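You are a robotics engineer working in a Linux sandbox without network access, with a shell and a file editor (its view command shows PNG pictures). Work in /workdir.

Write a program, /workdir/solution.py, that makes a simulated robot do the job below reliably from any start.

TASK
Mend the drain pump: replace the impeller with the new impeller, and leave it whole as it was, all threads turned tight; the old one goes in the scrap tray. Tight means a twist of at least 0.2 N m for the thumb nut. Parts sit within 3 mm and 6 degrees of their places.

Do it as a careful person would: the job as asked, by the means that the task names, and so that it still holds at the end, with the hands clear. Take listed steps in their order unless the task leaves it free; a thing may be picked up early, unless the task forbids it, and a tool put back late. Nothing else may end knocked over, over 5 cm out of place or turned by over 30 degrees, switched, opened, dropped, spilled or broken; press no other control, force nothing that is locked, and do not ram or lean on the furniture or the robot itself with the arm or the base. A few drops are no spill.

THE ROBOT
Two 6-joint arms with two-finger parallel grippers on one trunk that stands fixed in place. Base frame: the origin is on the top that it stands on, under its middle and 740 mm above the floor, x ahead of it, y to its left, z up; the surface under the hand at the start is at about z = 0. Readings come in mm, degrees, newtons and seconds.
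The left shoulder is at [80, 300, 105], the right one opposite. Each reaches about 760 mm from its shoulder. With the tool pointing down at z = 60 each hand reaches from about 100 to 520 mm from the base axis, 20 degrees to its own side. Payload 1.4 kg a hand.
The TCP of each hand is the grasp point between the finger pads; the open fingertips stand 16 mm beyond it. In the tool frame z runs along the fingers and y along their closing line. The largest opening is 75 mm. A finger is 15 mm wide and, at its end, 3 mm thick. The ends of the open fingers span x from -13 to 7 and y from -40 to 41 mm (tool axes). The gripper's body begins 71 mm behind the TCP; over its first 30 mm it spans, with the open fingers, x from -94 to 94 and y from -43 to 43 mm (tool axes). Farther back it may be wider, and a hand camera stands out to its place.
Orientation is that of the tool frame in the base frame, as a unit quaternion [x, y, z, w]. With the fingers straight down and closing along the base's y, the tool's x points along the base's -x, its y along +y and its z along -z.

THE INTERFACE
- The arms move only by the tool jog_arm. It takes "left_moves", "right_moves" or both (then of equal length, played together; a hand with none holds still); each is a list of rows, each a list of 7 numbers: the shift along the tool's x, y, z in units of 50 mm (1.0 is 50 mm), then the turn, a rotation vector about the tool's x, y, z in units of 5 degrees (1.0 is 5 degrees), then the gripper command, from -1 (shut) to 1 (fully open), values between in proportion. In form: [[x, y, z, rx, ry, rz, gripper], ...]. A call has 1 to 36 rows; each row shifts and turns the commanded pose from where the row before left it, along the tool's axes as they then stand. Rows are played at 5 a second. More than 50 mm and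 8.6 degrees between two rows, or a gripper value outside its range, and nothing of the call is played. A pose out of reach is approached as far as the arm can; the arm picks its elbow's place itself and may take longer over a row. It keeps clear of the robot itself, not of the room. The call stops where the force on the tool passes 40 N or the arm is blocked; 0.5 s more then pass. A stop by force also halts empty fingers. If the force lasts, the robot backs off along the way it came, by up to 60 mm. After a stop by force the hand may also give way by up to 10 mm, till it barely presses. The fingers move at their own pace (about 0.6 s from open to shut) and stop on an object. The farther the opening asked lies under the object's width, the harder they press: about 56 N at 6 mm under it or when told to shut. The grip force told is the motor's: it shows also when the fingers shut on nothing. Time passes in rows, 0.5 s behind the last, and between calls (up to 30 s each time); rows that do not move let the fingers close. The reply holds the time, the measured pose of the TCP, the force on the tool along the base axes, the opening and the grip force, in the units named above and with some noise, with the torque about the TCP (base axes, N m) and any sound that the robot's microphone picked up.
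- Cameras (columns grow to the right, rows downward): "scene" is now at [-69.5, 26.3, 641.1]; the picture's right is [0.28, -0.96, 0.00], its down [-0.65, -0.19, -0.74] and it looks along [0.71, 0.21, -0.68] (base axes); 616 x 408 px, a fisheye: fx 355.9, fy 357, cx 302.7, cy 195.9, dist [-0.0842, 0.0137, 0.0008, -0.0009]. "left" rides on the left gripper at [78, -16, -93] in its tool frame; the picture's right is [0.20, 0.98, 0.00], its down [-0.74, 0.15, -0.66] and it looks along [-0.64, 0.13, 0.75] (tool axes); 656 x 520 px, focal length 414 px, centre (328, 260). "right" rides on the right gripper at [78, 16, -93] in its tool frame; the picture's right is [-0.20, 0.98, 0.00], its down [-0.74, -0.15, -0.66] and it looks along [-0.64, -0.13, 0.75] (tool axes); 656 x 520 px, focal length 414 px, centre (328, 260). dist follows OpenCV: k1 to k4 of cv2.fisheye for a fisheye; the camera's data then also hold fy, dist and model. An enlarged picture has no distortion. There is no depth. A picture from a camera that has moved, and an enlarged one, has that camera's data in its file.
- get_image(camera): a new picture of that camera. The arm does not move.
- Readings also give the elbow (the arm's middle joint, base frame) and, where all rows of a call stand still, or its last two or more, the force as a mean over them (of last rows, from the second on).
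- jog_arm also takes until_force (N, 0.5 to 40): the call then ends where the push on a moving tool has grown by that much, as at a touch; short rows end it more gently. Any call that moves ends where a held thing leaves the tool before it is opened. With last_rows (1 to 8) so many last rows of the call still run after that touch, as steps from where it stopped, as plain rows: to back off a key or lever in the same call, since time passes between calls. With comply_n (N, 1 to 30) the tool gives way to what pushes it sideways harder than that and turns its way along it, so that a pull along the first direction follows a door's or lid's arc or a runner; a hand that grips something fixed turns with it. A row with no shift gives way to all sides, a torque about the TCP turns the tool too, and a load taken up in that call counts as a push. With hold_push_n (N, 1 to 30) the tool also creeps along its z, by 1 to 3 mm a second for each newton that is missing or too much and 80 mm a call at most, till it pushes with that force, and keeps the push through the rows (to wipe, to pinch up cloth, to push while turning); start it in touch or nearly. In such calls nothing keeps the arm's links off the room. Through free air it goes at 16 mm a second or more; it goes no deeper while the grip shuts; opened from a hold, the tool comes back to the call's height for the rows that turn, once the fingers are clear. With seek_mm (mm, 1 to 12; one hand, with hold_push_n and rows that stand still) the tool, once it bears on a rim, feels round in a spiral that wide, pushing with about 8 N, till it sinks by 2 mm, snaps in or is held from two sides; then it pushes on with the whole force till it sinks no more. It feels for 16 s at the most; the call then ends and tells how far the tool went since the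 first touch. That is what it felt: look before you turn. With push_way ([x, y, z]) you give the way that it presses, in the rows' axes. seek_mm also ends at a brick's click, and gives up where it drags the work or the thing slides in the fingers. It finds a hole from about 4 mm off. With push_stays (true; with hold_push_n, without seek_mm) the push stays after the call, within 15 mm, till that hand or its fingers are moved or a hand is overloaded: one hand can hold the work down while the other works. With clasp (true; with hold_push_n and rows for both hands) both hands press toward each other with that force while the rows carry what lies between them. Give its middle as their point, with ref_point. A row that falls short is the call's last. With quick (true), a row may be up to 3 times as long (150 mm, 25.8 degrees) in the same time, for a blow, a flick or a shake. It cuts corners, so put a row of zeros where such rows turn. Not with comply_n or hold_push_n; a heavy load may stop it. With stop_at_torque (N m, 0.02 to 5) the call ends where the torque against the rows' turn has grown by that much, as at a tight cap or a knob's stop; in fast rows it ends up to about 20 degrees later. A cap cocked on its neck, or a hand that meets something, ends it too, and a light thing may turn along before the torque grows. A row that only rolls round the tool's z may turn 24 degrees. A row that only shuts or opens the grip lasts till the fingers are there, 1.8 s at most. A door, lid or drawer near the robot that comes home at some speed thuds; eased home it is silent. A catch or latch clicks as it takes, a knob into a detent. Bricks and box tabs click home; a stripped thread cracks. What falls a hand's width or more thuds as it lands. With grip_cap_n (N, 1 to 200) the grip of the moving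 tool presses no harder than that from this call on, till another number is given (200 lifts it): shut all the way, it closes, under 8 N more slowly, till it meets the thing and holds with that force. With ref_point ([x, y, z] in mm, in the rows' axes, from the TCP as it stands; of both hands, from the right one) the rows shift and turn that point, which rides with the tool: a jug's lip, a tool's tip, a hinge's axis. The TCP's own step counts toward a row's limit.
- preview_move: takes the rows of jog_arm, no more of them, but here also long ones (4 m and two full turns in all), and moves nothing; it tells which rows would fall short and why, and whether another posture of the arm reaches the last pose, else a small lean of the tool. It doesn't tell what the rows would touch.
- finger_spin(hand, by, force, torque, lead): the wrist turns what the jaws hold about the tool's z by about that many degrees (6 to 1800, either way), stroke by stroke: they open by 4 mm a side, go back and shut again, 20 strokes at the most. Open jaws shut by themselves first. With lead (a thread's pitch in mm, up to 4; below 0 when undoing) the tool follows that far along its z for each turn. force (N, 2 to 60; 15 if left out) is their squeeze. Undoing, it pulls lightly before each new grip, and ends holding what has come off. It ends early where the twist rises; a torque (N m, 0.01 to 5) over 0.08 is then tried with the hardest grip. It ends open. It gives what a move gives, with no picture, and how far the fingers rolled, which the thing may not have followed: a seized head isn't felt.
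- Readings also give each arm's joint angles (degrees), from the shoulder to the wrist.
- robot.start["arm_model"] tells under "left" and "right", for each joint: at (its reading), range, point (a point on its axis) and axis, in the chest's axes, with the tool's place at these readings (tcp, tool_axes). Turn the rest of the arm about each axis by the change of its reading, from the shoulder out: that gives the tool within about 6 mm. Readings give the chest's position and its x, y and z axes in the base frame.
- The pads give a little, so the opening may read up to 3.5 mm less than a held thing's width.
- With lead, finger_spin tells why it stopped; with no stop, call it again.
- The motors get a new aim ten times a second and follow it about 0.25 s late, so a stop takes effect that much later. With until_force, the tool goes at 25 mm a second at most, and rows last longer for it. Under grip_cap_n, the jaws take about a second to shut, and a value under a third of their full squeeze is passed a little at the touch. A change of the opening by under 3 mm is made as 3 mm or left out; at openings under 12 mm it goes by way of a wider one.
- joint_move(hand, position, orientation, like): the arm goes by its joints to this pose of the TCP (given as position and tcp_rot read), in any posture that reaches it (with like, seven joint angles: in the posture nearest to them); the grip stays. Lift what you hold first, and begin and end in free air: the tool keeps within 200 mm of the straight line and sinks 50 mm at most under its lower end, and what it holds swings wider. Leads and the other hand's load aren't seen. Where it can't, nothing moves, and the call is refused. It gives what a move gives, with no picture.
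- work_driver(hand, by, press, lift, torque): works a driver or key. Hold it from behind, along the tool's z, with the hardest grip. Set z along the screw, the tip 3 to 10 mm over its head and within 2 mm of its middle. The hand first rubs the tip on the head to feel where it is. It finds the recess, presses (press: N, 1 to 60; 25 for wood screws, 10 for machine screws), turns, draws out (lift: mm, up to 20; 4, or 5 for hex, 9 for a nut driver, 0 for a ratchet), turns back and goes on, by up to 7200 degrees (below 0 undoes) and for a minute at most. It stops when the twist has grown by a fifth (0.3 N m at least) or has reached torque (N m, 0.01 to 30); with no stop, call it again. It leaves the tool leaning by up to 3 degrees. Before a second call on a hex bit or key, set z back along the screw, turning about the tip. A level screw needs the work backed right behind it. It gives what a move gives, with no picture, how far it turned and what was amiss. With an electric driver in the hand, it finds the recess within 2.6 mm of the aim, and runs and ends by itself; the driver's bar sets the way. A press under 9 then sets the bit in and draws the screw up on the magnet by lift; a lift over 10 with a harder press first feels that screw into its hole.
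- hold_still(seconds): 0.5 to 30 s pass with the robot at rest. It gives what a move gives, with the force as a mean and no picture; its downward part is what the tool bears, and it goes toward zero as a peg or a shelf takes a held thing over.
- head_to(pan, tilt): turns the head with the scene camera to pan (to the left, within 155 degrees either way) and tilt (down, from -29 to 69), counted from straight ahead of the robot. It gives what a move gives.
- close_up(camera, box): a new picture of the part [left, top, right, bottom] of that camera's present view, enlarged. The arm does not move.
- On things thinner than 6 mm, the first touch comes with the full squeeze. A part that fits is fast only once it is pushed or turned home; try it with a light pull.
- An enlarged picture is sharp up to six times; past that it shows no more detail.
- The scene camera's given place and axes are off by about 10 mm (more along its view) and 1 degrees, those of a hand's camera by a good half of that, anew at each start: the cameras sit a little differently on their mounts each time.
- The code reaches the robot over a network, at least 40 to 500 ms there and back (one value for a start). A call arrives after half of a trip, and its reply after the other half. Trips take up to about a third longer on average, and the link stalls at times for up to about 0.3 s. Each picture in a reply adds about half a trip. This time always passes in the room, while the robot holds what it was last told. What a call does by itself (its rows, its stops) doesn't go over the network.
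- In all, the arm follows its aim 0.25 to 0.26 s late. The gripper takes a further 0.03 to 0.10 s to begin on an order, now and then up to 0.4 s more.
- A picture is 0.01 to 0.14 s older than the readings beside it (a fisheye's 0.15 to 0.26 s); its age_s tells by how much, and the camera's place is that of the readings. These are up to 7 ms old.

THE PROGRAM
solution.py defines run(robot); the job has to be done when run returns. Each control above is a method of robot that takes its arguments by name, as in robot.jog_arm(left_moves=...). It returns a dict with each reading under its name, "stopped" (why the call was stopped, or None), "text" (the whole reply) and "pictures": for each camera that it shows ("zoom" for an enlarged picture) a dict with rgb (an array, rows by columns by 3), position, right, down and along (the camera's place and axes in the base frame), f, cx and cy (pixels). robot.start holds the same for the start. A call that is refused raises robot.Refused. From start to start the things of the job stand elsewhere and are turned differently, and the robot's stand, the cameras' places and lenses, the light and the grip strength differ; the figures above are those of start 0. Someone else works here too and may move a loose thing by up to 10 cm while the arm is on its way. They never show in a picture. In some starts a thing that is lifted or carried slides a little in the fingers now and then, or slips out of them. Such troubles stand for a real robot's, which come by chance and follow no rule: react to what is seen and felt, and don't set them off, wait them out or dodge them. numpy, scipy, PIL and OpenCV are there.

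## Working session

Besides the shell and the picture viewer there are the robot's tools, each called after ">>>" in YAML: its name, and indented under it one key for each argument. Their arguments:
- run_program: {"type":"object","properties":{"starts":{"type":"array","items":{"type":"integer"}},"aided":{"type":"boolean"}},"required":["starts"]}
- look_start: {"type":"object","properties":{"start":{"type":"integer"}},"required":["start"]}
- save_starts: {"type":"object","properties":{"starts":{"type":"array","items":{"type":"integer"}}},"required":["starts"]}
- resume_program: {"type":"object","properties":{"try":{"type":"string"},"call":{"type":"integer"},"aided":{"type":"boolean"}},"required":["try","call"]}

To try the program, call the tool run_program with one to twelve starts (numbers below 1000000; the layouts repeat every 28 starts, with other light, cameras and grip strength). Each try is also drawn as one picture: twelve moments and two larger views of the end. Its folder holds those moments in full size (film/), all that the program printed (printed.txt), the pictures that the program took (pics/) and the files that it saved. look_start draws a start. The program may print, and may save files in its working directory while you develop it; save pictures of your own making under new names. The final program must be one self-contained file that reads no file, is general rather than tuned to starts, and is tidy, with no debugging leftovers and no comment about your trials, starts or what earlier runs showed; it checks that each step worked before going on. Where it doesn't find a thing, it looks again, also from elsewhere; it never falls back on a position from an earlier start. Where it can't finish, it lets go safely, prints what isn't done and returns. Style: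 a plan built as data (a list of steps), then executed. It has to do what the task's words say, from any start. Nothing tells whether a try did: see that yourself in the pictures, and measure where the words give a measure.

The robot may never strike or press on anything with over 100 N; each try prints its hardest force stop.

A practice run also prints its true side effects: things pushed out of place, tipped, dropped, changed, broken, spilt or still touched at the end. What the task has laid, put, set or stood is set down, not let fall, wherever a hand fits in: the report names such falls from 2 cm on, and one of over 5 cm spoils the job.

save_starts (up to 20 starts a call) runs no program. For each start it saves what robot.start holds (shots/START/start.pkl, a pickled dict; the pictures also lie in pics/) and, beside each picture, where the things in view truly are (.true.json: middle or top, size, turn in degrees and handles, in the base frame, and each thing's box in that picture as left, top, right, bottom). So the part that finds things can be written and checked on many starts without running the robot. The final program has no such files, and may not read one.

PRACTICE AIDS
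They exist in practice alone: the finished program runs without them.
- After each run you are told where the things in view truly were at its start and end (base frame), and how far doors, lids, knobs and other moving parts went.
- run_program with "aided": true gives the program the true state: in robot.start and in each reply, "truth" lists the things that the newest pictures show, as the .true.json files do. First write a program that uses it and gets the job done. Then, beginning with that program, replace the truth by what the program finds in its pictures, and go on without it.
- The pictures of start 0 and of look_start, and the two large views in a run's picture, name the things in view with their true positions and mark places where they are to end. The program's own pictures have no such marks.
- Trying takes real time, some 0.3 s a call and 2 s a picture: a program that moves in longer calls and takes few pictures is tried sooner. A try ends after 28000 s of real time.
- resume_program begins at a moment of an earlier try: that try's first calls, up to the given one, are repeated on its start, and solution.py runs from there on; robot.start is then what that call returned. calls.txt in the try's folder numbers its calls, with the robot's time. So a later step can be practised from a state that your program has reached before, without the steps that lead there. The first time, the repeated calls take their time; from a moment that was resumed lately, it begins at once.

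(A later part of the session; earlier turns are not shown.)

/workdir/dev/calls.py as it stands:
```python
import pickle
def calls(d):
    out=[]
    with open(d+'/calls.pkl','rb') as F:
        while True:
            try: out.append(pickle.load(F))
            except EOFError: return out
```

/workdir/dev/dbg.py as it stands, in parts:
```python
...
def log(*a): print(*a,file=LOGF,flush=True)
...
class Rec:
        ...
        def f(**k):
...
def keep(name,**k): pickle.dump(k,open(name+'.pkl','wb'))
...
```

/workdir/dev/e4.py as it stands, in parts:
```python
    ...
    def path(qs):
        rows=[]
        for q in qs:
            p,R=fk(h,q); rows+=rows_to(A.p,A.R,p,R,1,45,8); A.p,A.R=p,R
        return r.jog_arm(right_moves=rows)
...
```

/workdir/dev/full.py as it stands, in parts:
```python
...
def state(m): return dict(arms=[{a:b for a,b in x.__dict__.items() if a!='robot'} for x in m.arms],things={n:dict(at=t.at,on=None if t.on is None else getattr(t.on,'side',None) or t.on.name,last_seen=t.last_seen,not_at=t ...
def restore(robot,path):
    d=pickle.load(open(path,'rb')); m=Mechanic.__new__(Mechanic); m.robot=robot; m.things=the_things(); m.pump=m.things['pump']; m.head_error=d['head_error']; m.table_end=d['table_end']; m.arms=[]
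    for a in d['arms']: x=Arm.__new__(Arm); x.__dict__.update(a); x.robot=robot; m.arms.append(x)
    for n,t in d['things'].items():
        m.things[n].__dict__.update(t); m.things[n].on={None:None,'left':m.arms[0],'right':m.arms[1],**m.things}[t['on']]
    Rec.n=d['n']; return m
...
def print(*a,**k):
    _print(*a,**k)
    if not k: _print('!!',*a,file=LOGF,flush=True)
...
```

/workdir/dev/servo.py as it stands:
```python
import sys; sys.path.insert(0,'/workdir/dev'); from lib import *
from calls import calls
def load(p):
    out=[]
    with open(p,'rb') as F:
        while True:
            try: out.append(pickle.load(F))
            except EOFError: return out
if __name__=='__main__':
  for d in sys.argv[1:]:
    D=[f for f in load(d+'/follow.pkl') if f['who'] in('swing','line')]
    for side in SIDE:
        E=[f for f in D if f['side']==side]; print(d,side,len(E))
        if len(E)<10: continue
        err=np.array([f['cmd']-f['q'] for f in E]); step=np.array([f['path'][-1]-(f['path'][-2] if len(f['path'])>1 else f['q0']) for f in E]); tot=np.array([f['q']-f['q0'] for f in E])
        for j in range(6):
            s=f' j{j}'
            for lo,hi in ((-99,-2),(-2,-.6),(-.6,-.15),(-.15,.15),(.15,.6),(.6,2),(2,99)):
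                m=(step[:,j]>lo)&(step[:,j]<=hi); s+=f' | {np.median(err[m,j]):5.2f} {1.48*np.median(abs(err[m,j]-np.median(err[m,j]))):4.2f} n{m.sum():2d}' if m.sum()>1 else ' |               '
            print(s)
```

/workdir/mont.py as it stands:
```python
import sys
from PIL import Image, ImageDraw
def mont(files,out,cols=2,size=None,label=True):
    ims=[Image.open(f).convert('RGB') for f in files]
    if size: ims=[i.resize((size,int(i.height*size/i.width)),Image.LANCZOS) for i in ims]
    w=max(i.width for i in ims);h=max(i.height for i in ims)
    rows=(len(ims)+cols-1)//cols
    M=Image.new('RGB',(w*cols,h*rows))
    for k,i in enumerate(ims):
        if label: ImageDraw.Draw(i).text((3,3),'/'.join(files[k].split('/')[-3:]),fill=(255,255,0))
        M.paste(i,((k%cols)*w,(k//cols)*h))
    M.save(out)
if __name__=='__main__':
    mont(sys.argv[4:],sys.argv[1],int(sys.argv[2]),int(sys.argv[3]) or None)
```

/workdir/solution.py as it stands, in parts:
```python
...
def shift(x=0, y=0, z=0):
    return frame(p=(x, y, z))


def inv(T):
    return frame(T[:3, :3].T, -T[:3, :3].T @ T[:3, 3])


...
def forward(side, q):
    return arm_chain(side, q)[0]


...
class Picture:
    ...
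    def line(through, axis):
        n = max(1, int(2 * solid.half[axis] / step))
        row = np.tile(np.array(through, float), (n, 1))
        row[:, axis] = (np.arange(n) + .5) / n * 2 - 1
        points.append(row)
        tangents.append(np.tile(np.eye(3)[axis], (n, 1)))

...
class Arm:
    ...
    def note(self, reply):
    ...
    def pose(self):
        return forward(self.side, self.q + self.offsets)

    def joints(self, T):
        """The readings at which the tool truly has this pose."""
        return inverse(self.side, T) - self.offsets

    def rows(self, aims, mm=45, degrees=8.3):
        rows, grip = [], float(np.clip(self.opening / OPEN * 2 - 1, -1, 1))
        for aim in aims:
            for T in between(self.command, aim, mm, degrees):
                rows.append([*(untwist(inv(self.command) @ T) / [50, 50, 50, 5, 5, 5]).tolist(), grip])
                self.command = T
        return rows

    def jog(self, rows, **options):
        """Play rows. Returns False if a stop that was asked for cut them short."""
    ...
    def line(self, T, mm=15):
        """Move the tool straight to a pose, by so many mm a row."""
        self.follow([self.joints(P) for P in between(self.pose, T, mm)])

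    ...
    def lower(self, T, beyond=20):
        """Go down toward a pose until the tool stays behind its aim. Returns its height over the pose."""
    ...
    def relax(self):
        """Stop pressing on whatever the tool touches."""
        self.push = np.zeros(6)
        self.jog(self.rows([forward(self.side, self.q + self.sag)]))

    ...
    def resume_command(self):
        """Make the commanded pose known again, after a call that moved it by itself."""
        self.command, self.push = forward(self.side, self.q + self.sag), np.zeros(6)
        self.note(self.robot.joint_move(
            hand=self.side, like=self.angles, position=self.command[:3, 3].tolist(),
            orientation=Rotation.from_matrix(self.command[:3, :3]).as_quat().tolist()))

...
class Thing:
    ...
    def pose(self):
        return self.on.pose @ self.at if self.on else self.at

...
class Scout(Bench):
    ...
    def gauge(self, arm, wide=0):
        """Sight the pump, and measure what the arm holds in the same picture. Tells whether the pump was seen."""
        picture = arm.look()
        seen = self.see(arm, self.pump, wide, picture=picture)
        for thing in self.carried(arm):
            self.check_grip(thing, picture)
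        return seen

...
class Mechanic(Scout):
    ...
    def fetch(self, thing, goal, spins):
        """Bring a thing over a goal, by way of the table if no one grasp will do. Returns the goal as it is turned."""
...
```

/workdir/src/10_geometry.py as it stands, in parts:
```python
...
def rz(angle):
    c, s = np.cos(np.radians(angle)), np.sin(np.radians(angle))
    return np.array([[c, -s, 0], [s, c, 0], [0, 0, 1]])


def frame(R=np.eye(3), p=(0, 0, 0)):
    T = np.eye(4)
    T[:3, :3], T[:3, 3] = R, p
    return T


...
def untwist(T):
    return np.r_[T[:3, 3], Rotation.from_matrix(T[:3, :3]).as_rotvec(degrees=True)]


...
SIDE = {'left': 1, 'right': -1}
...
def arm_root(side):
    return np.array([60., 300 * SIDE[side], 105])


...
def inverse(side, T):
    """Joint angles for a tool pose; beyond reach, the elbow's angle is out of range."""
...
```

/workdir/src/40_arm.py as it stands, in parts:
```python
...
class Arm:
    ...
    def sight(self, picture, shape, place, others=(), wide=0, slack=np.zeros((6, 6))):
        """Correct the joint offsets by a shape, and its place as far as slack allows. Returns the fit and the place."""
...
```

```bash
cd /workdir && cat > dev/e21.py <<'E'

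def run(robot):
    r=Rec(robot); m=restore(r,'/workdir/runs/027_start0/step15.pkl'); part=m.things['second thumb nut']
    seat=m.fetch(part,m.pump.at@part.seat,range(0,360,part.period)); arm=part.on
    m.gauge(arm,40)
    for method,aside in [(a,b) for b in ((2.5,0),(0,2.5),(-2.5,0),(0,-2.5)) for a in ('own','seek')]:
        place=seat@shift(*aside)
        log('#### ',method,aside)
        for h in 5,3:
            arm.line(shift(z=15+h)@place@inv(part.at),8); m.gauge(arm)
        arm.lower(shift(z=5.2)@place@inv(part.at),beyond=2); m.gauge(arm)
        z0=arm.pose[2,3]; t0=r.last['t']
        if method=='own':
            T=shift(z=-7)@arm.pose
            k=np.arange(1,37); rad=1+4*k/36; ang=k*np.pi/4
            qs=[arm.joints(shift(a*np.cos(b),a*np.sin(b))@T) for a,b in zip(rad,ang)]
            for i in range(0,36,9):
                arm.jog(arm.rows([forward(arm.side,q) for q in qs[i:i+9]])); log('   sunk',z0-arm.pose[2,3])
                if z0-arm.pose[2,3]>4: break
        else:
            way=(arm.command[:3,:3].T@[0,0,-1]).tolist()
            arm.relax()
            rep=arm.note(r.jog_arm(**{arm.side+'_moves':arm.rows([arm.command])*2},hold_push_n=8,seek_mm=5,push_way=way)); log('   sunk',z0-arm.pose[2,3])
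            arm.resume_command()
        log('   took',r.last['t']-t0)
        m.gauge(arm)
        arm.line(shift(z=22)@seat@inv(part.at),5); m.gauge(arm)
    keep('end',**state(m))
E
cat src/*.py dev/dbg.py dev/full.py dev/e21.py > solution.py
```

```text
(no output)
```

>>> resume_program:
  try: "runs/027_start0"
  call: 523
  aided: true

```text
start 0: the program ran to its end; ended at 1121 s after 140 calls; force stops 0; side effects: dp nut1 is still touched; picture: runs/029_start0/film.png
truly, at the start (base frame, mm): pump volute middle [250.0, 44.0, 80.0], turned -90.0 degrees; lint chamber middle [250.0, 57.0, 112.0], turned -90.0 degrees; new impeller middle [130.0, -131.0, 12.0], turned -48.0 degrees; thumb nut middle [250.0, 96.0, 132.0], turned -90.0 degrees; thumb nut middle [250.0, 4.0, 132.0], turned -90.0 degrees; scrap top [269.0, -249.0, 4.0], turned -51.0 degrees; scrap tray middle [269.0, -249.0, 11.0], turned -51.0 degrees; pump leaflet middle [521.0, 12.0, 133.0], turned -94.0 degrees
truly, at the end (base frame, mm): seal ring middle [250.0, 50.0, 63.0], turned -90.0 degrees; pump volute middle [251.0, 44.0, 80.0], turned -90.0 degrees; lint chamber middle [250.0, 58.0, 112.0], turned -90.0 degrees; thumb nut middle [250.0, 96.0, 132.0], turned -101.0 degrees; thumb nut middle [248.0, 7.0, 156.0], turned -28.0 degrees; impeller middle [257.0, -251.0, 16.0], turned -113.0 degrees; scrap top [269.0, -249.0, 4.0], turned -51.0 degrees; pump leaflet middle [521.0, 12.0, 133.0], turned -94.0 degrees; scrap tray middle [269.0, -249.0, 11.0], turned -51.0 degrees
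```

```bash
cd /workdir && grep -vE "fit |get_image|  > " runs/029_start0/log.txt | sed -n '/####/,$p' | grep -vE "^#[0-9]+ .*[0-9]\s*$" | cut -c1-330
```

```text
####  own (2.5, 0)
    miss [  0.3   -3.49  18.64  -0.13   0.24 -89.78]
    miss [  0.21  -4.06  16.93  -0.38   0.32 -90.06]
    miss [  0.47  -4.03  10.28   1.35  -0.23 -90.19]
   sunk -0.2026159963760108
   sunk -0.2946725105994972
   sunk -0.5587744939947186
   sunk -0.4384294584327506
   took 11.399999999999977
    miss [  0.57  -4.24  10.57   3.02  -0.66 -90.02]
    miss [ -1.4   -2.42  22.01  -0.11  -0.12 -90.25]
####  seek (2.5, 0)
    miss [ -0.92  -2.04  16.27  -0.3    0.4  -90.05]
    miss [ -0.35  -2.85  16.45  -0.51  -0.05 -89.97]
    miss [ -0.26  -2.19  10.43   1.32  -0.03 -89.88]
#566 t947.5 jog_ar l n2 [239.5, 1.6, 158.8] F [2.3, -0.7, 13.3] [0.19, 0.0, 0.02] w 24.9 53.2 {'hold_push_n': 8, 'seek_mm': 5, 'push_way': [0.21976310454167294, 0.039561481945145714, 0.9747507717506617]} the left tool went since the first touch: [-0.3, -0.8, -0.5]
   sunk 0.7751686714309756
#567 t948.5 joint_ l n0 [241.2, 2.6, 159.9] F [1.8, -3.0, 0.0] [-0.03, -0.07, 0.03] w 24.9 53.6 {'like': [58.9, 10.6, 0.0, 84.8, 67.1, 90.0, 0.9]}
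   took 20.700000000000045
    miss [  1.02  -1.43  10.56   5.69   0.93 -89.51]
    miss [ -0.28   0.07  21.87   0.12  -0.25 -90.2 ]
####  own (0, 2.5)
    miss [  1.15   1.67  20.08   0.06   0.24 -89.91]
    miss [  1.99   0.41  17.1   -0.07   0.07 -89.96]
    miss [  2.41   0.63   3.27   0.18   0.34 -89.93]
   sunk 0.26158145681029055
   sunk 0.07927176293068783
   sunk 0.312254729548215
   sunk 0.31290931712061365
   took 11.399999999999977
    miss [  2.84   1.     3.2    1.47   0.2  -89.9 ]
    miss [  0.39  -1.2   19.46  -0.34   0.01 -90.34]
####  seek (0, 2.5)
    miss [  2.04  -0.74  19.02  -0.24   0.   -89.96]
    miss [  2.73  -0.2   18.33   0.05  -0.13 -89.95]
    miss [  2.42   0.72   3.04   0.27   0.29 -89.92]
#597 t1003.4 jog_ar l n2 [246.1, 0.2, 150.0] F [-4.6, 6.3, 10.9] [-0.01, -0.24, -0.1] w 24.9 54.7 {'hold_push_n': 8, 'seek_mm': 5, 'push_way': [0.22209154602889689, 0.04060347489453058, 0.9741800157101274]} the left tool went since the first touch: [0.2, 0.0, -1.0]
   sunk 3.111315299779619
#598 t1004.4 joint_ l n0 [244.7, -0.0, 151.9] F [-0.8, 0.6, 0.0] [0.23, -0.16, -0.05] w 24.9 53.2 {'like': [56.9, 14.8, 0.0, 81.4, 69.8, 87.0, -0.9]}
   took 20.600000000000023
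    miss [  2.84   1.2    2.82   0.99   0.77 -90.66]
    miss [ -1.06  -0.5   18.48  -0.2    0.1  -90.26]
####  own (-2.5, 0)
    miss [ -2.39   3.26  19.25   0.15   0.07 -89.78]
    miss [  0.03   4.69  17.69   0.15   0.21 -89.86]
    miss [  0.49   3.16   9.98   1.09  -0.33 -89.97]
   sunk 0.2479205118106904
   sunk 0.09219760907043906
   sunk 0.006042084259604508
   sunk 0.1384699047356719
   took 11.5
    miss [  0.16   3.42  10.45   2.62  -0.76 -89.91]
    miss [ -2.02   0.1   20.91   0.11  -0.14 -90.05]
####  seek (-2.5, 0)
    miss [ -0.23   1.9   18.67  -0.32  -0.1  -90.2 ]
    miss [  1.76   3.44  17.44   0.28  -0.16 -90.28]
    miss [  0.59   2.59   9.95   1.27  -0.27 -90.1 ]
#628 t1059.7 jog_ar l n2 [246.4, -0.1, 157.2] F [0.3, 5.2, 15.3] [0.17, 0.18, -0.1] w 24.8 53.2 {'hold_push_n': 8, 'seek_mm': 5, 'push_way': [0.23350694257348467, 0.052073602637575114, 0.970959755951979]} the left tool went since the first touch: [0.5, -0.8, -0.1]
   sunk 1.6280095816464666
#629 t1060.7 joint_ l n0 [246.9, 0.8, 158.9] F [-0.4, 1.2, -0.8] [-0.01, -0.01, 0.01] w 24.8 53.9 {'like': [56.5, 14.0, 0.0, 80.9, 70.0, 86.4, -0.3]}
   took 20.90000000000009
    miss [  1.6    3.36  10.21   2.65  -0.22 -89.65]
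    miss [ -1.8    0.4   20.88   0.02   0.1  -89.9 ]
####  own (0, -2.5)
    miss [ -1.79   0.35  19.49  -0.02   0.11 -89.99]
    miss [ -2.29  -0.07  17.01  -0.52  -0.26 -90.05]
    miss [ -2.24   0.44   9.87   1.19  -0.28 -90.15]
   sunk 0.06614658266857987
   sunk 0.10397100103591583
   sunk 0.005277754067776641
   sunk 0.13654583033499534
   took 11.400000000000091
    miss [ -2.7    1.03  10.25   2.68  -0.7  -89.74]
    miss [ -0.54   0.55  20.97  -0.04  -0.2  -89.97]
####  seek (0, -2.5)
    miss [ -1.47   0.84  16.6   -0.38   0.17 -89.92]
    miss [ -2.42   0.47  15.64  -0.48  -0.08 -90.01]
    miss [ -2.8    0.76   9.82   0.76  -0.23 -89.99]
#659 t1116.4 jog_ar l n2 [243.1, 4.0, 157.9] F [1.9, -2.7, 12.0] [0.17, -0.02, 0.02] w 24.8 53.0 {'hold_push_n': 8, 'seek_mm': 5, 'push_way': [0.21735328553805608, 0.0670675217620395, 0.9737861658446935]} the left tool went since the first touch: [-0.3, -0.7, -0.3]
   sunk 0.40159442589151695
#660 t1117.3 joint_ l n0 [244.0, 4.4, 159.0] F [2.0, -2.7, 2.9] [0.1, 0.07, -0.03] w 24.8 53.5 {'like': [57.4, 10.8, 0.0, 84.7, 67.3, 88.3, 0.4]}
   took 20.799999999999955
    miss [ -1.45   1.32  10.41   5.34   0.84 -89.16]
    miss [ -0.88  -0.9   20.22   0.12  -0.18 -90.22]
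```

```bash
cd /workdir && cat > /tmp/a.py <<'E'
import sys; sys.path.insert(0,'/workdir/dev'); from lib import *
from calls import calls
for d in sys.argv[1:]:
    q0,out=pickle.load(open(d+'/servo.pkl','rb')); C=calls(d); f=lambda v:' '.join(f'{u:5.2f}' for u in v)
    for (tag,c,q,t),(n,name,k,e) in list(zip(out,C))[:54]:
        if tag in('hold','long') and n<7 or 'step' in tag:
            ja=np.delete(np.array(e['left_joint angles']),2)
            print(f'{tag:9s}',f((forward('left',c)-forward('left',q))[:3,3]),'| c-ja',f(c-ja),'| ja-q',f(ja-q))
E
python /tmp/a.py runs/028_start0; python -c "
import sys; sys.path.insert(0,'dev'); from calls import calls
print(calls('runs/028_start0')[5][3])"
```

```text
long      -0.40 -0.70  0.80 | c-ja -0.09 -0.87  0.67 -0.72 -0.60 -0.72 | ja-q  0.02  0.10 -0.08  0.13  0.05  0.00
hold      -0.40 -0.60  0.90 | c-ja -0.09 -0.87  0.67 -0.72 -0.60 -0.72 | ja-q  0.00 -0.00  0.00  0.04  0.04 -0.02
hold      -0.40 -0.60  0.90 | c-ja -0.09 -0.87  0.67 -0.62 -0.60 -0.72 | ja-q  0.00 -0.00  0.00 -0.06  0.04 -0.02
hold      -0.30 -0.50  1.00 | c-ja -0.09 -0.87  0.57 -0.62 -0.60 -0.72 | ja-q -0.02  0.02  0.06 -0.04  0.04 -0.04
hold      -0.10 -0.30  1.10 | c-ja -0.09 -0.77  0.57 -0.62 -0.60 -0.72 | ja-q -0.08 -0.04 -0.01 -0.02  0.04  0.02
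hold      -0.10 -0.30  1.30 | c-ja -0.19 -0.77  0.47 -0.62 -0.60 -0.72 | ja-q  0.09 -0.03  0.04  0.03  0.16  0.07
step 0.2  -4.61 -0.50 -4.42 | c-ja  0.31  0.43  0.57  0.58  0.30  0.58 | ja-q  0.01 -0.04  0.05  0.05 -0.06 -0.03
step 0.2  -3.13 -0.89 -3.11 | c-ja  0.41  0.43  0.27  0.58  0.20  0.58 | ja-q -0.05 -0.05  0.08 -0.09  0.08  0.03
step 0.2  -3.46 -0.77 -2.78 | c-ja  0.51  0.53  0.17  0.68  0.50  0.58 | ja-q  0.02 -0.07  0.04  0.02  0.07  0.08
step 0.2  -3.30 -0.94 -2.92 | c-ja  0.51  0.53  0.17  0.58  0.40  0.68 | ja-q -0.01 -0.12  0.12 -0.02  0.11  0.08
step 0.2  -3.25 -0.80 -2.95 | c-ja  0.41  0.53  0.17  0.68  0.30  0.38 | ja-q -0.00  0.03 -0.01  0.03 -0.01 -0.02
step 0.2  -2.11 -1.24 -1.74 | c-ja  0.61  0.73 -0.23  0.78  0.60  0.58 | ja-q -0.05 -0.05  0.00 -0.00 -0.12 -0.08
step 0.2  -3.78 -0.78 -2.12 | c-ja  0.41  0.63 -0.03  0.98  0.20  0.58 | ja-q -0.09  0.01 -0.05  0.06 -0.01  0.06
step 0.2  -4.05 -0.90 -2.27 | c-ja  0.61  0.43  0.07  0.88  0.50  0.58 | ja-q -0.04 -0.04  0.15 -0.09 -0.01 -0.04
step 0.2  -3.93 -0.81 -2.50 | c-ja  0.51  0.43  0.27  0.68  0.40  0.58 | ja-q -0.07 -0.10  0.08 -0.04 -0.08 -0.04
step 0.2  -4.42 -0.81 -2.51 | c-ja  0.51  0.23  0.47  0.58  0.40  0.78 | ja-q -0.03 -0.08  0.07 -0.05  0.00  0.02
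step -0.2 -2.63 -0.51 -1.00 | c-ja  0.41  0.03  0.27  0.28  0.30  0.38 | ja-q -0.05 -0.02  0.02  0.06  0.01 -0.04
step -0.2 -1.15 -0.60  0.43 | c-ja  0.21 -0.17  0.07  0.08  0.10  0.28 | ja-q  0.00 -0.01  0.03  0.03  0.02 -0.08
step -0.2  0.02 -1.08  1.98 | c-ja  0.21 -0.27 -0.13 -0.02  0.00  0.18 | ja-q  0.02 -0.05 -0.03  0.04  0.05  0.02
step -0.2  1.49 -0.64  3.36 | c-ja -0.09 -0.47 -0.33 -0.22 -0.30 -0.12 | ja-q  0.03 -0.06  0.03 -0.01  0.02 -0.08
step -0.2  2.35 -0.30  3.85 | c-ja -0.19 -0.47 -0.53 -0.32 -0.40 -0.22 | ja-q -0.02 -0.11  0.15 -0.04  0.04 -0.02
step -0.2  3.50 -0.54  5.28 | c-ja -0.29 -0.67 -0.63 -0.52 -0.50 -0.32 | ja-q  0.05 -0.16  0.15 -0.09  0.07  0.05
step -0.2  3.64 -1.17  5.42 | c-ja -0.09 -0.67 -0.73 -0.42 -0.40 -0.42 | ja-q  0.03 -0.02  0.10 -0.09  0.03  0.08
step -0.2  3.47 -0.49  5.49 | c-ja -0.29 -0.37 -0.93 -0.32 -0.50 -0.22 | ja-q -0.03 -0.08  0.06  0.13 -0.05 -0.03
step -0.2  3.69 -0.60  5.38 | c-ja -0.19 -0.67 -0.63 -0.52 -0.50 -0.32 | ja-q  0.01  0.03 -0.01  0.03  0.12 -0.04
step -0.2  3.60 -1.00  5.20 | c-ja -0.29 -0.37 -0.83 -0.32 -0.70 -0.52 | ja-q  0.05 -0.10  0.07 -0.03  0.02 -0.02
step -0.2  3.80 -0.59  5.44 | c-ja -0.29 -0.67 -0.63 -0.52 -0.60 -0.22 | ja-q -0.04  0.01  0.02 -0.05 -0.00 -0.07
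step -0.2  3.99 -1.26  4.20 | c-ja -0.09 -0.17 -0.73 -0.42 -0.50 -0.32 | ja-q -0.03 -0.07  0.00 -0.02 -0.01 -0.01
step -0.2  5.07 -0.73  5.48 | c-ja -0.19 -0.27 -0.93 -0.62 -0.30 -0.12 | ja-q  0.02 -0.17  0.11 -0.04 -0.02 -0.06
step -0.2  4.24 -0.79  4.99 | c-ja -0.19 -0.37 -0.73 -0.62 -0.50 -0.32 | ja-q -0.00 -0.08  0.06  0.03  0.01 -0.13
step 0.1   3.06 -0.76  3.89 | c-ja -0.09 -0.27 -0.63 -0.32 -0.40 -0.22 | ja-q -0.02 -0.10  0.12 -0.10  0.01 -0.15
step 0.1   2.37 -0.73  2.98 | c-ja -0.09 -0.17 -0.53 -0.22 -0.30 -0.22 | ja-q -0.04 -0.10  0.12 -0.10 -0.12 -0.05
step 0.1   1.68 -1.10  2.19 | c-ja  0.11 -0.07 -0.43 -0.12 -0.20 -0.12 | ja-q -0.10 -0.09  0.09 -0.08 -0.11 -0.01
step 0.1   1.09 -1.06  1.20 | c-ja  0.11  0.03 -0.33 -0.02 -0.10 -0.02 | ja-q -0.05 -0.08  0.10 -0.10 -0.12 -0.05
{'stopped': None, 'text': 't: 21.1\nleft_position: [330.1, 260.3, 168.7]\nleft_tcp_rot: [0.168, 0.983, -0.012, 0.078]\nleft_force: [2.6, 0.4, 1.4]\nleft_mean force: [3.06, 0.02, 1.98]\nleft_moment: [0.04, 0.07, 0.04]\nleft_width: 75.0\nleft_grip_force: 0.1\nleft_joint angles: [9.2, 2.2, 0.0, 91.5, 77.4, 88.7, -10.1]\nleft_elbow: [89.9, 294.9, 369.1]\nright_position: [398.1, -294.9, 120.7]\nright_tcp_rot: [0.002, 1.0, 0.005, -0.012]\nright_force: [-0.7, 0.5, 0.3]\nright_mean force: [-0.06, 0.02, 0.01]\nright_moment: [0.0, 0.02, -0.01]\nright_width: 75.0\nright_grip_force: 0.1\nright_joint angles: [0.5, 26.1, 0.0, 73.7, 81.6, 89.4, 0.7]\nright_elbow: [196.0, -299.0, 342.2]\nchest position: [0.1, 0.2, 105.1]\nchest axes: [[1.0, 0.0, 0.0], [0.0, 1.0, 0.0], [0.0, 0.0, 1.0]]\nhead pan, tilt: [16.2, 42.7]', 't': 21.1, 'left_position': [330.1, 260.3, 168.7], 'left_tcp_rot': [0.168, 0.983, -0.012, 0.078], 'left_force': [2.6, 0.4, 1.4], 'left_mean force': [3.06, 0.02, 1.98], 'left_moment': [0.04, 0.07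, 0.04], 'left_width': 75.0, 'left_grip_force': 0.1, 'left_joint angles': [9.2, 2.2, 0.0, 91.5, 77.4, 88.7, -10.1], 'left_elbow': [89.9, 294.9, 369.1], 'right_position': [398.1, -294.9, 120.7], 'right_tcp_rot': [0.002, 1.0, 0.005, -0.012], 'right_force': [-0.7, 0.5, 0.3], 'right_mean force': [-0.06, 0.02, 0.01], 'right_moment': [0.0, 0.02, -0.01], 'right_width': 75.0, 'right_grip_force': 0.1, 'right_joint angles': [0.5, 26.1, 0.0, 73.7, 81.6, 89.4, 0.7], 'right_elbow': [196.0, -299.0, 342.2], 'chest position': [0.1, 0.2, 105.1], 'chest axes': [[1.0, 0.0, 0.0], [0.0, 1.0, 0.0], [0.0, 0.0, 1.0]], 'head pan, tilt': [16.2, 42.7], 'truth': [{'name': 'pump volute', 'centre': [250.0, 44.0, 80.0], 'size': [120.0, 56.0, 30.0], 'yaw': -90.0, 'tilt': 0, 'foot_top_z': [65.0, 95.0]}, {'name': 'lint chamber', 'centre': [250.0, 57.0, 112.0], 'size': [122.0, 56.0, 34.0], 'yaw': -90.0, 'tilt': 0, 'foot_top_z': [95.0, 129.0]}, {'name': 'new impeller', 'centre': [130.0, -131.0, 12.0], 'size': [38.0, 38.0, 24.0], 'yaw': -48.0, 'tilt': 0, 'foot_top_z': [0.0, 24.0]}, {'name': 'thumb nut', 'centre': [250.0, 96.0, 132.0], 'size': [26.0, 26.0, 15.0], 'yaw': -90.0, 'tilt': 0, 'foot_top_z': [125.0, 140.0]}, {'name': 'thumb nut', 'centre': [250.0, 4.0, 132.0], 'size': [26.0, 26.0, 15.0], 'yaw': -90.0, 'tilt': 0, 'foot_top_z': [125.0, 140.0]}, {'name': 'scrap', 'top': [269.0, -249.0, 4.0], 'size': [104.0, 94.0], 'yaw': -51.0}, {'name': 'scrap tray', 'centre': [269.0, -249.0, 11.0], 'size': [110.0, 100.0, 22.0], 'yaw': -51.0, 'tilt': 0, 'foot_top_z': [0.0, 22.0]}, {'name': 'pump leaflet', 'centre': [521.0, 12.0, 133.0], 'size': [420.0, 193.0, 265.0], 'yaw': -94.0, 'tilt': 0, 'foot_top_z': [0.0, 265.0]}]}
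```

```bash
cd /workdir && cat > /tmp/a.py <<'E'
import sys; sys.path.insert(0,'/workdir/dev'); from lib import *
from servo import load
for d in sys.argv[1:]:
    S=load(d+'/sight.pkl'); rows=[]
    for a,b in zip(S,S[1:]):
        if a['side']==b['side'] and b['solids']>=15 and a['solids']==b['solids'] and b['fit'][2]>.5 and abs(b['q']-a['q']).max()<4 and b['n']-a['n']==2:
            s=b['side']; e=(forward(s,b['q']+b['offsets'])-forward(s,b['q']+b['before']))[:3,3]; mv=(forward(s,b['q'])-forward(s,a['q']))[:3,3]
            p=forward(s,b['q'])[:3,3]-arm_root(s); R=rz(-np.degrees(np.arctan2(p[1],p[0]))); rows.append(np.r_[R@mv,R@e,b['q']-a['q'],b['offsets']-b['before']])
    rows=np.array(rows); print(d,len(rows),'rms surprise (radial,lateral,z)',np.sqrt((rows[:,3:6]**2).mean(0)))
    for j in range(6): print('  j',j,'corr(dq sign,doffset)',np.round(np.corrcoef(np.clip(rows[:,6+j]/.3,-1,1),rows[:,12+j])[0,1],2),'slope',np.round(np.polyfit(np.clip(rows[:,6+j]/.3,-1,1),rows[:,12+j],1)[0],2),'rms',rows[:,12+j].std().round(2))
    print(rows[:14,:6])
E
python /tmp/a.py runs/027_start*
```

```text
runs/027_start0 36 rms surprise (radial,lateral,z) [0.22 0.9  0.26]
  j 0 corr(dq sign,doffset) -0.83 slope -0.14 rms 0.13
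  j 1 corr(dq sign,doffset) 0.23 slope 0.02 rms 0.04
  j 2 corr(dq sign,doffset) 0.13 slope 0.01 rms 0.04
  j 3 corr(dq sign,doffset) -0.44 slope -0.02 rms 0.04
  j 4 corr(dq sign,doffset) -0.36 slope -0.05 rms 0.08
  j 5 corr(dq sign,doffset) -0.29 slope -0.03 rms 0.06
[[ -0.32   0.17 -10.4   -0.13  -0.4    0.47]
 [  0.55  -2.63  -6.8   -0.38   1.84   0.  ]
 [ -0.27  -2.27  -3.5    0.13   0.15   0.18]
 [  1.4    0.23  -2.4   -0.29  -0.67  -0.1 ]
 [  0.35   1.84  -0.2    0.28  -1.57   0.01]
 [ -2.39   1.14  -0.2    0.19  -0.3   -0.03]
 [  0.52  -1.49   0.2   -0.21   1.18  -0.19]
 [ -1.44   0.07  -6.9    0.05  -0.68   0.02]
 [ -0.05   2.92   0.1    0.07  -0.23   0.08]
 [  0.81  -2.1    0.4   -0.23   1.4   -0.21]
 [  0.92  -0.43   1.7    0.12  -0.18   0.02]
 [ -4.32   1.23   4.3    0.01  -1.45  -0.57]
 [  4.08   1.43   1.    -0.22  -0.28  -0.19]
 [  6.15  -2.45  -5.9   -0.34   0.33  -0.32]]
runs/027_start1 28 rms surprise (radial,lateral,z) [0.33 0.63 0.25]
  j 0 corr(dq sign,doffset) -0.85 slope -0.14 rms 0.1
  j 1 corr(dq sign,doffset) -0.14 slope -0.01 rms 0.04
  j 2 corr(dq sign,doffset) 0.25 slope 0.01 rms 0.04
  j 3 corr(dq sign,doffset) -0.46 slope -0.03 rms 0.05
  j 4 corr(dq sign,doffset) -0.43 slope -0.04 rms 0.06
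  j 5 corr(dq sign,doffset) 0.23 slope 0.01 rms 0.03
[[  1.46   1.27 -10.2   -0.16  -0.29   0.15]
 [  0.49  -0.51  -6.4   -0.27  -0.05  -0.08]
 [  1.72  -0.72  -2.8    0.05   0.5    0.36]
 [ -0.28   1.25  -2.5   -0.22  -1.16  -0.41]
 [  3.43   1.97  -4.    -0.24  -1.03   0.17]
 [ -0.3   -0.53  -3.7   -0.18   0.14  -0.09]
 [ -0.33   1.18  -0.4    0.03  -0.24   0.23]
 [  0.11  -1.13  -1.1    0.15  -0.03  -0.17]
 [  2.27   0.72   2.2   -0.14  -0.22  -0.23]
 [  5.3   -1.1   -4.6   -0.54  -1.02  -0.47]
 [ -1.15   3.31  -0.2   -0.15  -0.92   0.23]
 [ -0.56  -1.62   0.1    0.51   1.2   -0.02]
 [  0.13  -0.63   1.4   -0.02   0.26  -0.31]
 [  2.61   0.18   2.    -0.45  -0.    -0.09]]
runs/027_start3 39 rms surprise (radial,lateral,z) [0.28 0.92 0.34]
  j 0 corr(dq sign,doffset) -0.74 slope -0.12 rms 0.13
  j 1 corr(dq sign,doffset) -0.05 slope -0.0 rms 0.04
  j 2 corr(dq sign,doffset) 0.04 slope 0.0 rms 0.08
  j 3 corr(dq sign,doffset) -0.28 slope -0.02 rms 0.05
  j 4 corr(dq sign,doffset) -0.39 slope -0.05 rms 0.08
  j 5 corr(dq sign,doffset) -0.26 slope -0.03 rms 0.07
[[ -0.85  -1.53 -12.9    0.07  -0.22  -0.13]
 [  0.17  -2.1   -5.6   -1.33  -1.01  -1.54]
 [  0.83   3.    -1.3    0.16  -2.5    0.2 ]
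 [ -0.22  -0.01  -2.6    0.31  -0.09   0.02]
 [ -0.71   0.86  -0.    -0.05   0.33  -0.03]
 [  1.11  -0.75   1.6   -0.17   0.74   0.12]
 [  0.26  -1.46   0.2   -0.09   1.12  -0.1 ]
 [  2.82   1.03  -1.4   -0.27  -1.6    0.07]
 [ -0.05   1.49  -5.2   -0.16  -0.4   -0.03]
 [ -0.11   0.49  -0.7    0.17   0.73  -0.08]
 [  1.12  -1.46  -0.8    0.2    1.13  -0.02]
 [ -2.04  -1.04   0.2    0.01   0.05  -0.04]
 [  0.99   0.87   0.7   -0.1   -0.97   0.08]
 [  3.17   0.23  -3.1   -0.22  -0.74   0.1 ]]
```

```bash
cd /workdir && cat > /tmp/a.py <<'E'
import sys; sys.path.insert(0,'/workdir/dev'); from lib import *
for n in range(18):
    s=pickle.load(open(f'shots/{n}/start.pkl','rb')); print(n,s['left_position'],s['right_position'],s['left_joint angles'],s['right_joint angles'])
from servo import load
from calls import calls
from scipy.optimize import least_squares
for d in sys.argv[1:]:
  C=calls(d); S=load(d+'/sight.pkl')
  for side in SIDE:
    Q=[(n,inverse(side,frame(Rotation.from_quat(e[side+'_tcp_rot']).as_matrix(),e[side+'_position']))) for n,name,k,e in C if name in('jog_arm','joint_move')]
    P=[(a,b) for a,b in zip(S,S[1:]) if a['side']==b['side']==side and b['solids']>=11 and a['solids']==b['solids'] and min(a['fit'][2],b['fit'][2])>.5 and abs(b['q']-a['q']).max()<8]
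    if len(P)<10: continue
    def res(B):
        p=np.zeros(6); at={}; last=Q[0][1]
        for n,q in Q: p=np.clip(p+q-last,-abs(B),abs(B)); last=q; at[n]=p
        def pl(n):
            while n not in at: n-=1
            return at[n]
        out=[]
        for a,b in P:
            A=forward(side,b['q']+a['offsets']-pl(b['n'])+pl(a['n'])); Bm=forward(side,b['q']+b['offsets']); out.append(untwist(inv(A)@Bm)*[1,1,1,2,2,2])
        return np.array(out)
    r=least_squares(lambda B:res(B).ravel(),np.full(6,.1),loss='soft_l1',f_scale=.4,diff_step=.1)
    print(d,side,len(P),abs(r.x),'rms0',np.sqrt((res(np.zeros(6))**2).mean(0)),'rms',np.sqrt((res(r.x)**2).mean(0)))
E
python /tmp/a.py runs/027_start*
```

```text
0 [398.3, 294.3, 114.8] [398.1, -294.9, 120.7] [0.6, 25.0, 0.0, 76.3, 78.9, 89.4, 0.6] [0.5, 26.1, 0.0, 73.7, 81.6, 89.4, 0.7]
1 [393.5, 294.7, 141.2] [398.8, -294.9, 121.0] [0.5, 25.7, 0.0, 69.5, 86.3, 89.5, 0.6] [0.5, 26.1, 0.0, 73.5, 81.6, 89.5, 0.7]
2 [397.6, 294.3, 125.2] [395.8, -294.1, 129.1] [0.6, 25.2, 0.0, 73.8, 81.5, 89.4, 0.7] [0.5, 24.9, 0.0, 73.3, 82.4, 89.2, 0.7]
3 [391.5, 294.3, 117.6] [397.3, -295.0, 122.1] [0.6, 25.1, 0.0, 75.9, 81.0, 89.3, 0.6] [0.5, 26.0, 0.0, 73.5, 82.0, 89.4, 0.8]
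4 [397.6, 294.1, 115.5] [398.3, -295.2, 120.7] [0.6, 25.1, 0.0, 76.1, 79.3, 89.2, 0.6] [0.5, 26.1, 0.0, 73.7, 81.6, 89.5, 0.6]
5 [387.6, 220.3, 129.9] [399.3, -295.3, 121.2] [11.8, 25.0, 0.0, 73.0, 82.6, 89.3, 11.7] [0.5, 26.0, 0.0, 73.6, 81.3, 89.3, -0.6]
6 [303.4, 296.0, 117.6] [397.8, -293.8, 120.5] [0.6, 4.2, 0.0, 102.1, 74.6, 89.4, -0.2] [0.6, 26.1, 0.0, 73.7, 81.6, 89.2, 0.3]
7 [397.4, 294.6, 115.6] [398.2, -294.0, 120.8] [0.5, 25.1, 0.0, 76.1, 79.4, 89.4, 0.6] [0.5, 26.1, 0.0, 73.7, 81.6, 89.2, 0.6]
8 [397.0, 294.5, 116.4] [399.2, -294.4, 121.1] [0.5, 25.0, 0.0, 76.0, 79.5, 89.3, 0.6] [0.6, 26.0, 0.0, 73.6, 81.3, 89.3, 0.5]
9 [399.0, 294.4, 116.4] [397.2, -294.9, 121.9] [0.6, 25.1, 0.0, 75.8, 79.3, 89.4, 0.7] [0.5, 26.0, 0.0, 73.5, 82.0, 89.4, 0.6]
10 [305.7, 294.8, 128.2] [401.0, -294.2, 120.2] [0.5, 4.1, 0.0, 99.7, 76.5, 89.2, 0.6] [0.6, 26.0, 0.0, 73.7, 80.8, 89.3, 0.7]
11 [306.3, 295.8, 126.7] [397.3, -293.9, 120.8] [0.6, 4.1, 0.0, 99.9, 76.2, 89.6, 0.7] [0.6, 26.1, 0.0, 73.7, 81.8, 89.4, 0.7]
12 [306.2, 294.8, 123.4] [397.9, -294.5, 120.4] [0.6, 4.1, 0.0, 100.7, 75.4, 89.3, 0.6] [0.5, 26.1, 0.0, 73.7, 81.6, 89.3, 0.7]
13 [398.6, 294.4, 115.1] [398.3, -294.5, 121.0] [0.6, 25.0, 0.0, 76.3, 79.0, 89.3, 0.7] [0.5, 26.1, 0.0, 73.5, 81.6, 89.3, 0.4]
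14 [307.0, 295.0, 127.9] [398.5, -294.6, 120.9] [0.6, 4.1, 0.0, 99.7, 76.3, 89.4, 0.6] [0.5, 26.0, 0.0, 73.7, 81.4, 89.5, 0.8]
15 [398.2, 294.9, 115.4] [398.0, -294.6, 120.1] [0.5, 25.0, 0.0, 76.2, 79.1, 89.4, 0.7] [0.5, 26.1, 0.0, 73.7, 81.6, 89.4, 0.7]
16 [398.6, 295.0, 126.2] [305.9, -295.4, 125.6] [0.5, 25.2, 0.0, 73.5, 81.6, 89.3, 0.6] [0.6, 4.6, 0.0, 99.8, 76.4, 89.5, 0.6]
17 [306.6, 295.2, 126.2] [397.5, -295.0, 122.7] [0.6, 4.1, 0.0, 100.1, 75.9, 89.4, 0.7] [0.5, 25.7, 0.0, 73.7, 81.6, 89.3, 0.6]
runs/027_start0 left 94 [0.14 0.   0.   0.02 0.07 0.02] rms0 [0.61 0.75 0.39 0.25 0.28 0.36] rms [0.54 0.52 0.38 0.24 0.27 0.31]
runs/027_start1 left 73 [0.09 0.   0.   0.04 0.05 0.01] rms0 [0.47 0.56 0.32 0.22 0.23 0.24] rms [0.38 0.38 0.31 0.21 0.2  0.2 ]
runs/027_start1 right 23 [0.31 0.01 0.   0.04 0.06 0.1 ] rms0 [0.24 0.48 0.23 0.19 0.12 0.21] rms [0.21 0.35 0.22 0.18 0.1  0.18]
runs/027_start3 left 104 [0.13 0.   0.   0.02 0.13 0.04] rms0 [0.4  0.58 0.26 0.21 0.21 0.26] rms [0.34 0.29 0.26 0.22 0.21 0.25]
```

```bash
cd /workdir && for s in 0 1 3; do grep -E "^====|< seat" runs/027_start$s/log.txt | awk '/====/{printf "\n%s %s %s %s: ",$3,$4,$5,$6} /seat/{printf "%s ",$4}' | tail -13; echo; done; ls runs/027_start0/fit05[3-5]*; python mont.py /tmp/m.png 3 656 runs/027_start0/fit0543_1.jpg runs/027_start0/fit0543_2.jpg runs/027_start0/fit0548_1.jpg runs/027_start0/fit0548_2.jpg runs/027_start0/fit0604_1.jpg runs/027_start0/fit0604_2.jpg; grep -E "fit (52[4-9]|53|54)" runs/027_start0/log.txt
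```

```text
6 unscrew second thumb: -0.72 -0.4 -0.8 0.33 0.97 1.54 2.19 2.76 3.4 3.91 4.43 5.05 5.6 
7 set aside second: 
8 set aside lint: -0.17 0.02 0.32 
9 set aside volute: -0.64 -0.59 -0.33 
10 scrap old impeller,: -0.27 -0.29 -0.32 
11 fit new impeller: 0.04 
12 fit volute at: -0.76 
13 fit lint chamber: -0.9 
14 run down first: 5.45 6.29 6.31 4.71 3.66 3.13 2.56 1.86 1.43 0.8 0.22 -0.39 -0.94 -1.48 
15 run down second: 5.1 5.1 3.0 4.72 4.65 4.76 4.13 3.51 2.6 2.6 3.0 2.66 3.34 3.37 1.88 1.01 0.49 0.15 -0.36 -1.04 -1.7 -1.71 
16 tighten second thumb: -1.1 -0.75 -1.75 
17 tighten first thumb: 0.71 0.37 -1.12 
18 clear hands at: 
6 unscrew second thumb: -0.03 -0.16 0.01 0.34 0.67 1.17 1.58 1.98 2.33 2.77 3.18 3.59 4.07 4.48 4.85 5.26 5.69 
7 set aside second: 
8 set aside lint: -0.19 -0.02 0.2 
9 set aside volute: -0.14 -0.15 -0.12 
10 scrap old impeller,: -0.13 -0.13 -0.22 
11 fit new impeller: 0.26 
12 fit volute at: -0.64 
13 fit lint chamber: 0.26 
14 run down first: 6.27 6.22 6.3 5.93 5.43 5.03 4.48 3.94 3.49 2.99 2.47 1.96 1.5 0.93 0.48 -0.41 
15 run down second: 4.64 5.58 5.61 5.16 4.8 4.34 4.0 3.5 3.19 2.64 2.24 1.79 1.43 1.02 0.54 0.16 0.41 0.31 
16 tighten second thumb: 0.21 0.17 0.31 
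17 tighten first thumb: 1.03 1.11 -0.11 
18 clear hands at: 
6 unscrew second thumb: -0.31 -0.14 -0.28 0.1 0.36 0.78 1.06 1.39 1.79 2.17 2.61 2.97 3.36 3.78 4.08 4.47 4.88 5.13 5.54 
7 set aside second: 
8 set aside lint: 0.16 0.2 0.44 
9 set aside volute: -0.7 -0.38 -0.36 
10 scrap old impeller,: -0.32 -0.04 -0.19 
11 fit new impeller: -0.15 
12 fit volute at: -1.06 
13 fit lint chamber: 0.1 
14 run down first: 6.26 6.4 6.14 5.96 5.47 5.01 4.46 3.93 3.46 2.96 2.45 2.0 1.39 0.85 0.5 -0.11 
15 run down second: 6.18 6.2 6.24 5.1 5.1 3.0 1.67 5.36 5.84 4.85 4.37 3.82 3.15 2.82 2.33 1.92 1.36 0.91 0.72 0.18 -0.05 0.02 0.04 
16 tighten second thumb: 0.32 0.43 0.28 
17 tighten first thumb: 0.82 0.74 0.22 
18 clear hands at: 
runs/027_start0/fit0530_1.jpg
runs/027_start0/fit0536_1.jpg
runs/027_start0/fit0536_2.jpg
runs/027_start0/fit0539_1.jpg
runs/027_start0/fit0539_2.jpg
runs/027_start0/fit0539_3.jpg
runs/027_start0/fit0541_1.jpg
runs/027_start0/fit0541_2.jpg
runs/027_start0/fit0541_3.jpg
runs/027_start0/fit0543_1.jpg
runs/027_start0/fit0543_2.jpg
runs/027_start0/fit0543_3.jpg
runs/027_start0/fit0548_1.jpg
runs/027_start0/fit0548_2.jpg
runs/027_start0/fit0548_3.jpg
runs/027_start0/fit0550_1.jpg
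runs/027_start0/fit0550_2.jpg
runs/027_start0/fit0550_3.jpg
runs/027_start0/fit0552_1.jpg
runs/027_start0/fit0552_2.jpg
runs/027_start0/fit0552_3.jpg
runs/027_start0/fit0554_1.jpg
runs/027_start0/fit0554_2.jpg
runs/027_start0/fit0554_3.jpg
runs/027_start0/fit0556_1.jpg
runs/027_start0/fit0556_2.jpg
runs/027_start0/fit0556_3.jpg
   fit 54.1 sight score 0.74 n 580 moved [-0.04  0.45  0.15  0.03 -0.05 -0.1 ] sd [0.27 0.18 0.24 0.11 0.12 0.14] 0.6s
   fit 54.2 measure score 0.89 n 128 moved [-0.07  0.01  0.57 -0.05 -0.04  0.  ] sd [0.19 0.23 0.27 0.29 0.29 0.01] 0.1s
   fit 526.1 sight score 0.94 n 98 moved [ 2.78  0.4   0.05  0.01  0.09 -0.05] sd [0.58 0.67 1.16 0.9  0.85 4.24] 0.4s
   fit 528.1 sight score 0.80 n 123 moved [ 1.71  0.07 -0.47 -0.02 -0.24 -0.16] sd [0.49 0.57 0.71 0.6  0.62 1.43] 0.4s
   fit 530.1 sight score 0.80 n 134 moved [ 0.93 -0.33 -0.34 -0.04 -0.03 -0.11] sd [0.43 0.48 0.53 0.58 0.59 1.44] 0.1s
   fit 536.1 measure score 0.68 n 89 moved [-0.54  0.49  0.06 -0.23 -0.18  0.  ] sd [0.45 0.52 0.53 0.63 0.62 0.01] 0.1s
   fit 536.2 measure score 0.67 n 88 moved [-0.34  0.09  0.34 -1.81 -0.11  0.  ] sd [0.92 1.1  1.02 1.32 1.46 0.03] 0.4s
   fit 539.1 sight score 0.81 n 146 moved [ 2.99  2.55  0.26  0.43 -0.29  0.47] sd [1.14 0.96 0.82 0.35 0.47 0.41] 0.8s
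   fit 539.2 measure score 0.88 n 89 moved [-0.01  0.09 -0.02 -0.05  0.09 -0.  ] sd [0.45 0.53 0.54 0.59 0.61 0.01] 0.0s
   fit 539.3 measure score 0.86 n 88 moved [-0.38  0.34 -0.33 -0.32  0.92 -0.  ] sd [0.96 1.2  1.13 1.37 1.43 0.03] 0.2s
   fit 541.1 sight score 0.72 n 320 moved [-1.68 -3.61  0.73 -0.41  0.33  0.59] sd [0.29 0.41 0.38 0.18 0.12 0.23] 2.2s
   fit 541.2 measure score 0.85 n 84 moved [-0.1   0.19 -0.28 -0.1  -0.    0.  ] sd [0.44 0.51 0.55 0.59 0.65 0.01] 0.0s
   fit 541.3 measure score 0.85 n 85 moved [-0.65  0.69 -0.85  0.03  0.59 -0.  ] sd [0.9  1.07 1.01 1.44 2.03 0.03] 0.2s
   fit 543.1 sight score 0.72 n 340 moved [ 0.18  0.53  0.21  0.01 -0.05  0.16] sd [0.23 0.33 0.32 0.14 0.1  0.18] 0.4s
   fit 543.2 measure score 0.81 n 88 moved [-0.14  0.12 -0.14 -0.04  0.03  0.  ] sd [0.44 0.51 0.54 0.59 0.64 0.01] 0.0s
   fit 543.3 measure score 0.88 n 89 moved [-0.73  0.55 -0.63  0.07  1.04 -0.  ] sd [0.88 1.05 0.99 1.44 1.83 0.03] 0.3s
   fit 548.1 sight score 0.67 n 347 moved [-0.08 -0.27 -1.19 -0.21  0.07  0.03] sd [0.23 0.33 0.31 0.14 0.09 0.19] 0.5s
   fit 548.2 measure score 0.88 n 89 moved [-0.08  0.1  -0.04 -0.01  0.08  0.  ] sd [0.44 0.5  0.53 0.59 0.63 0.01] 0.0s
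   fit 548.3 measure score 0.89 n 88 moved [-0.68  0.48 -0.49  0.06  1.21 -0.  ] sd [0.89 1.03 0.99 1.39 1.7  0.03] 0.3s
```

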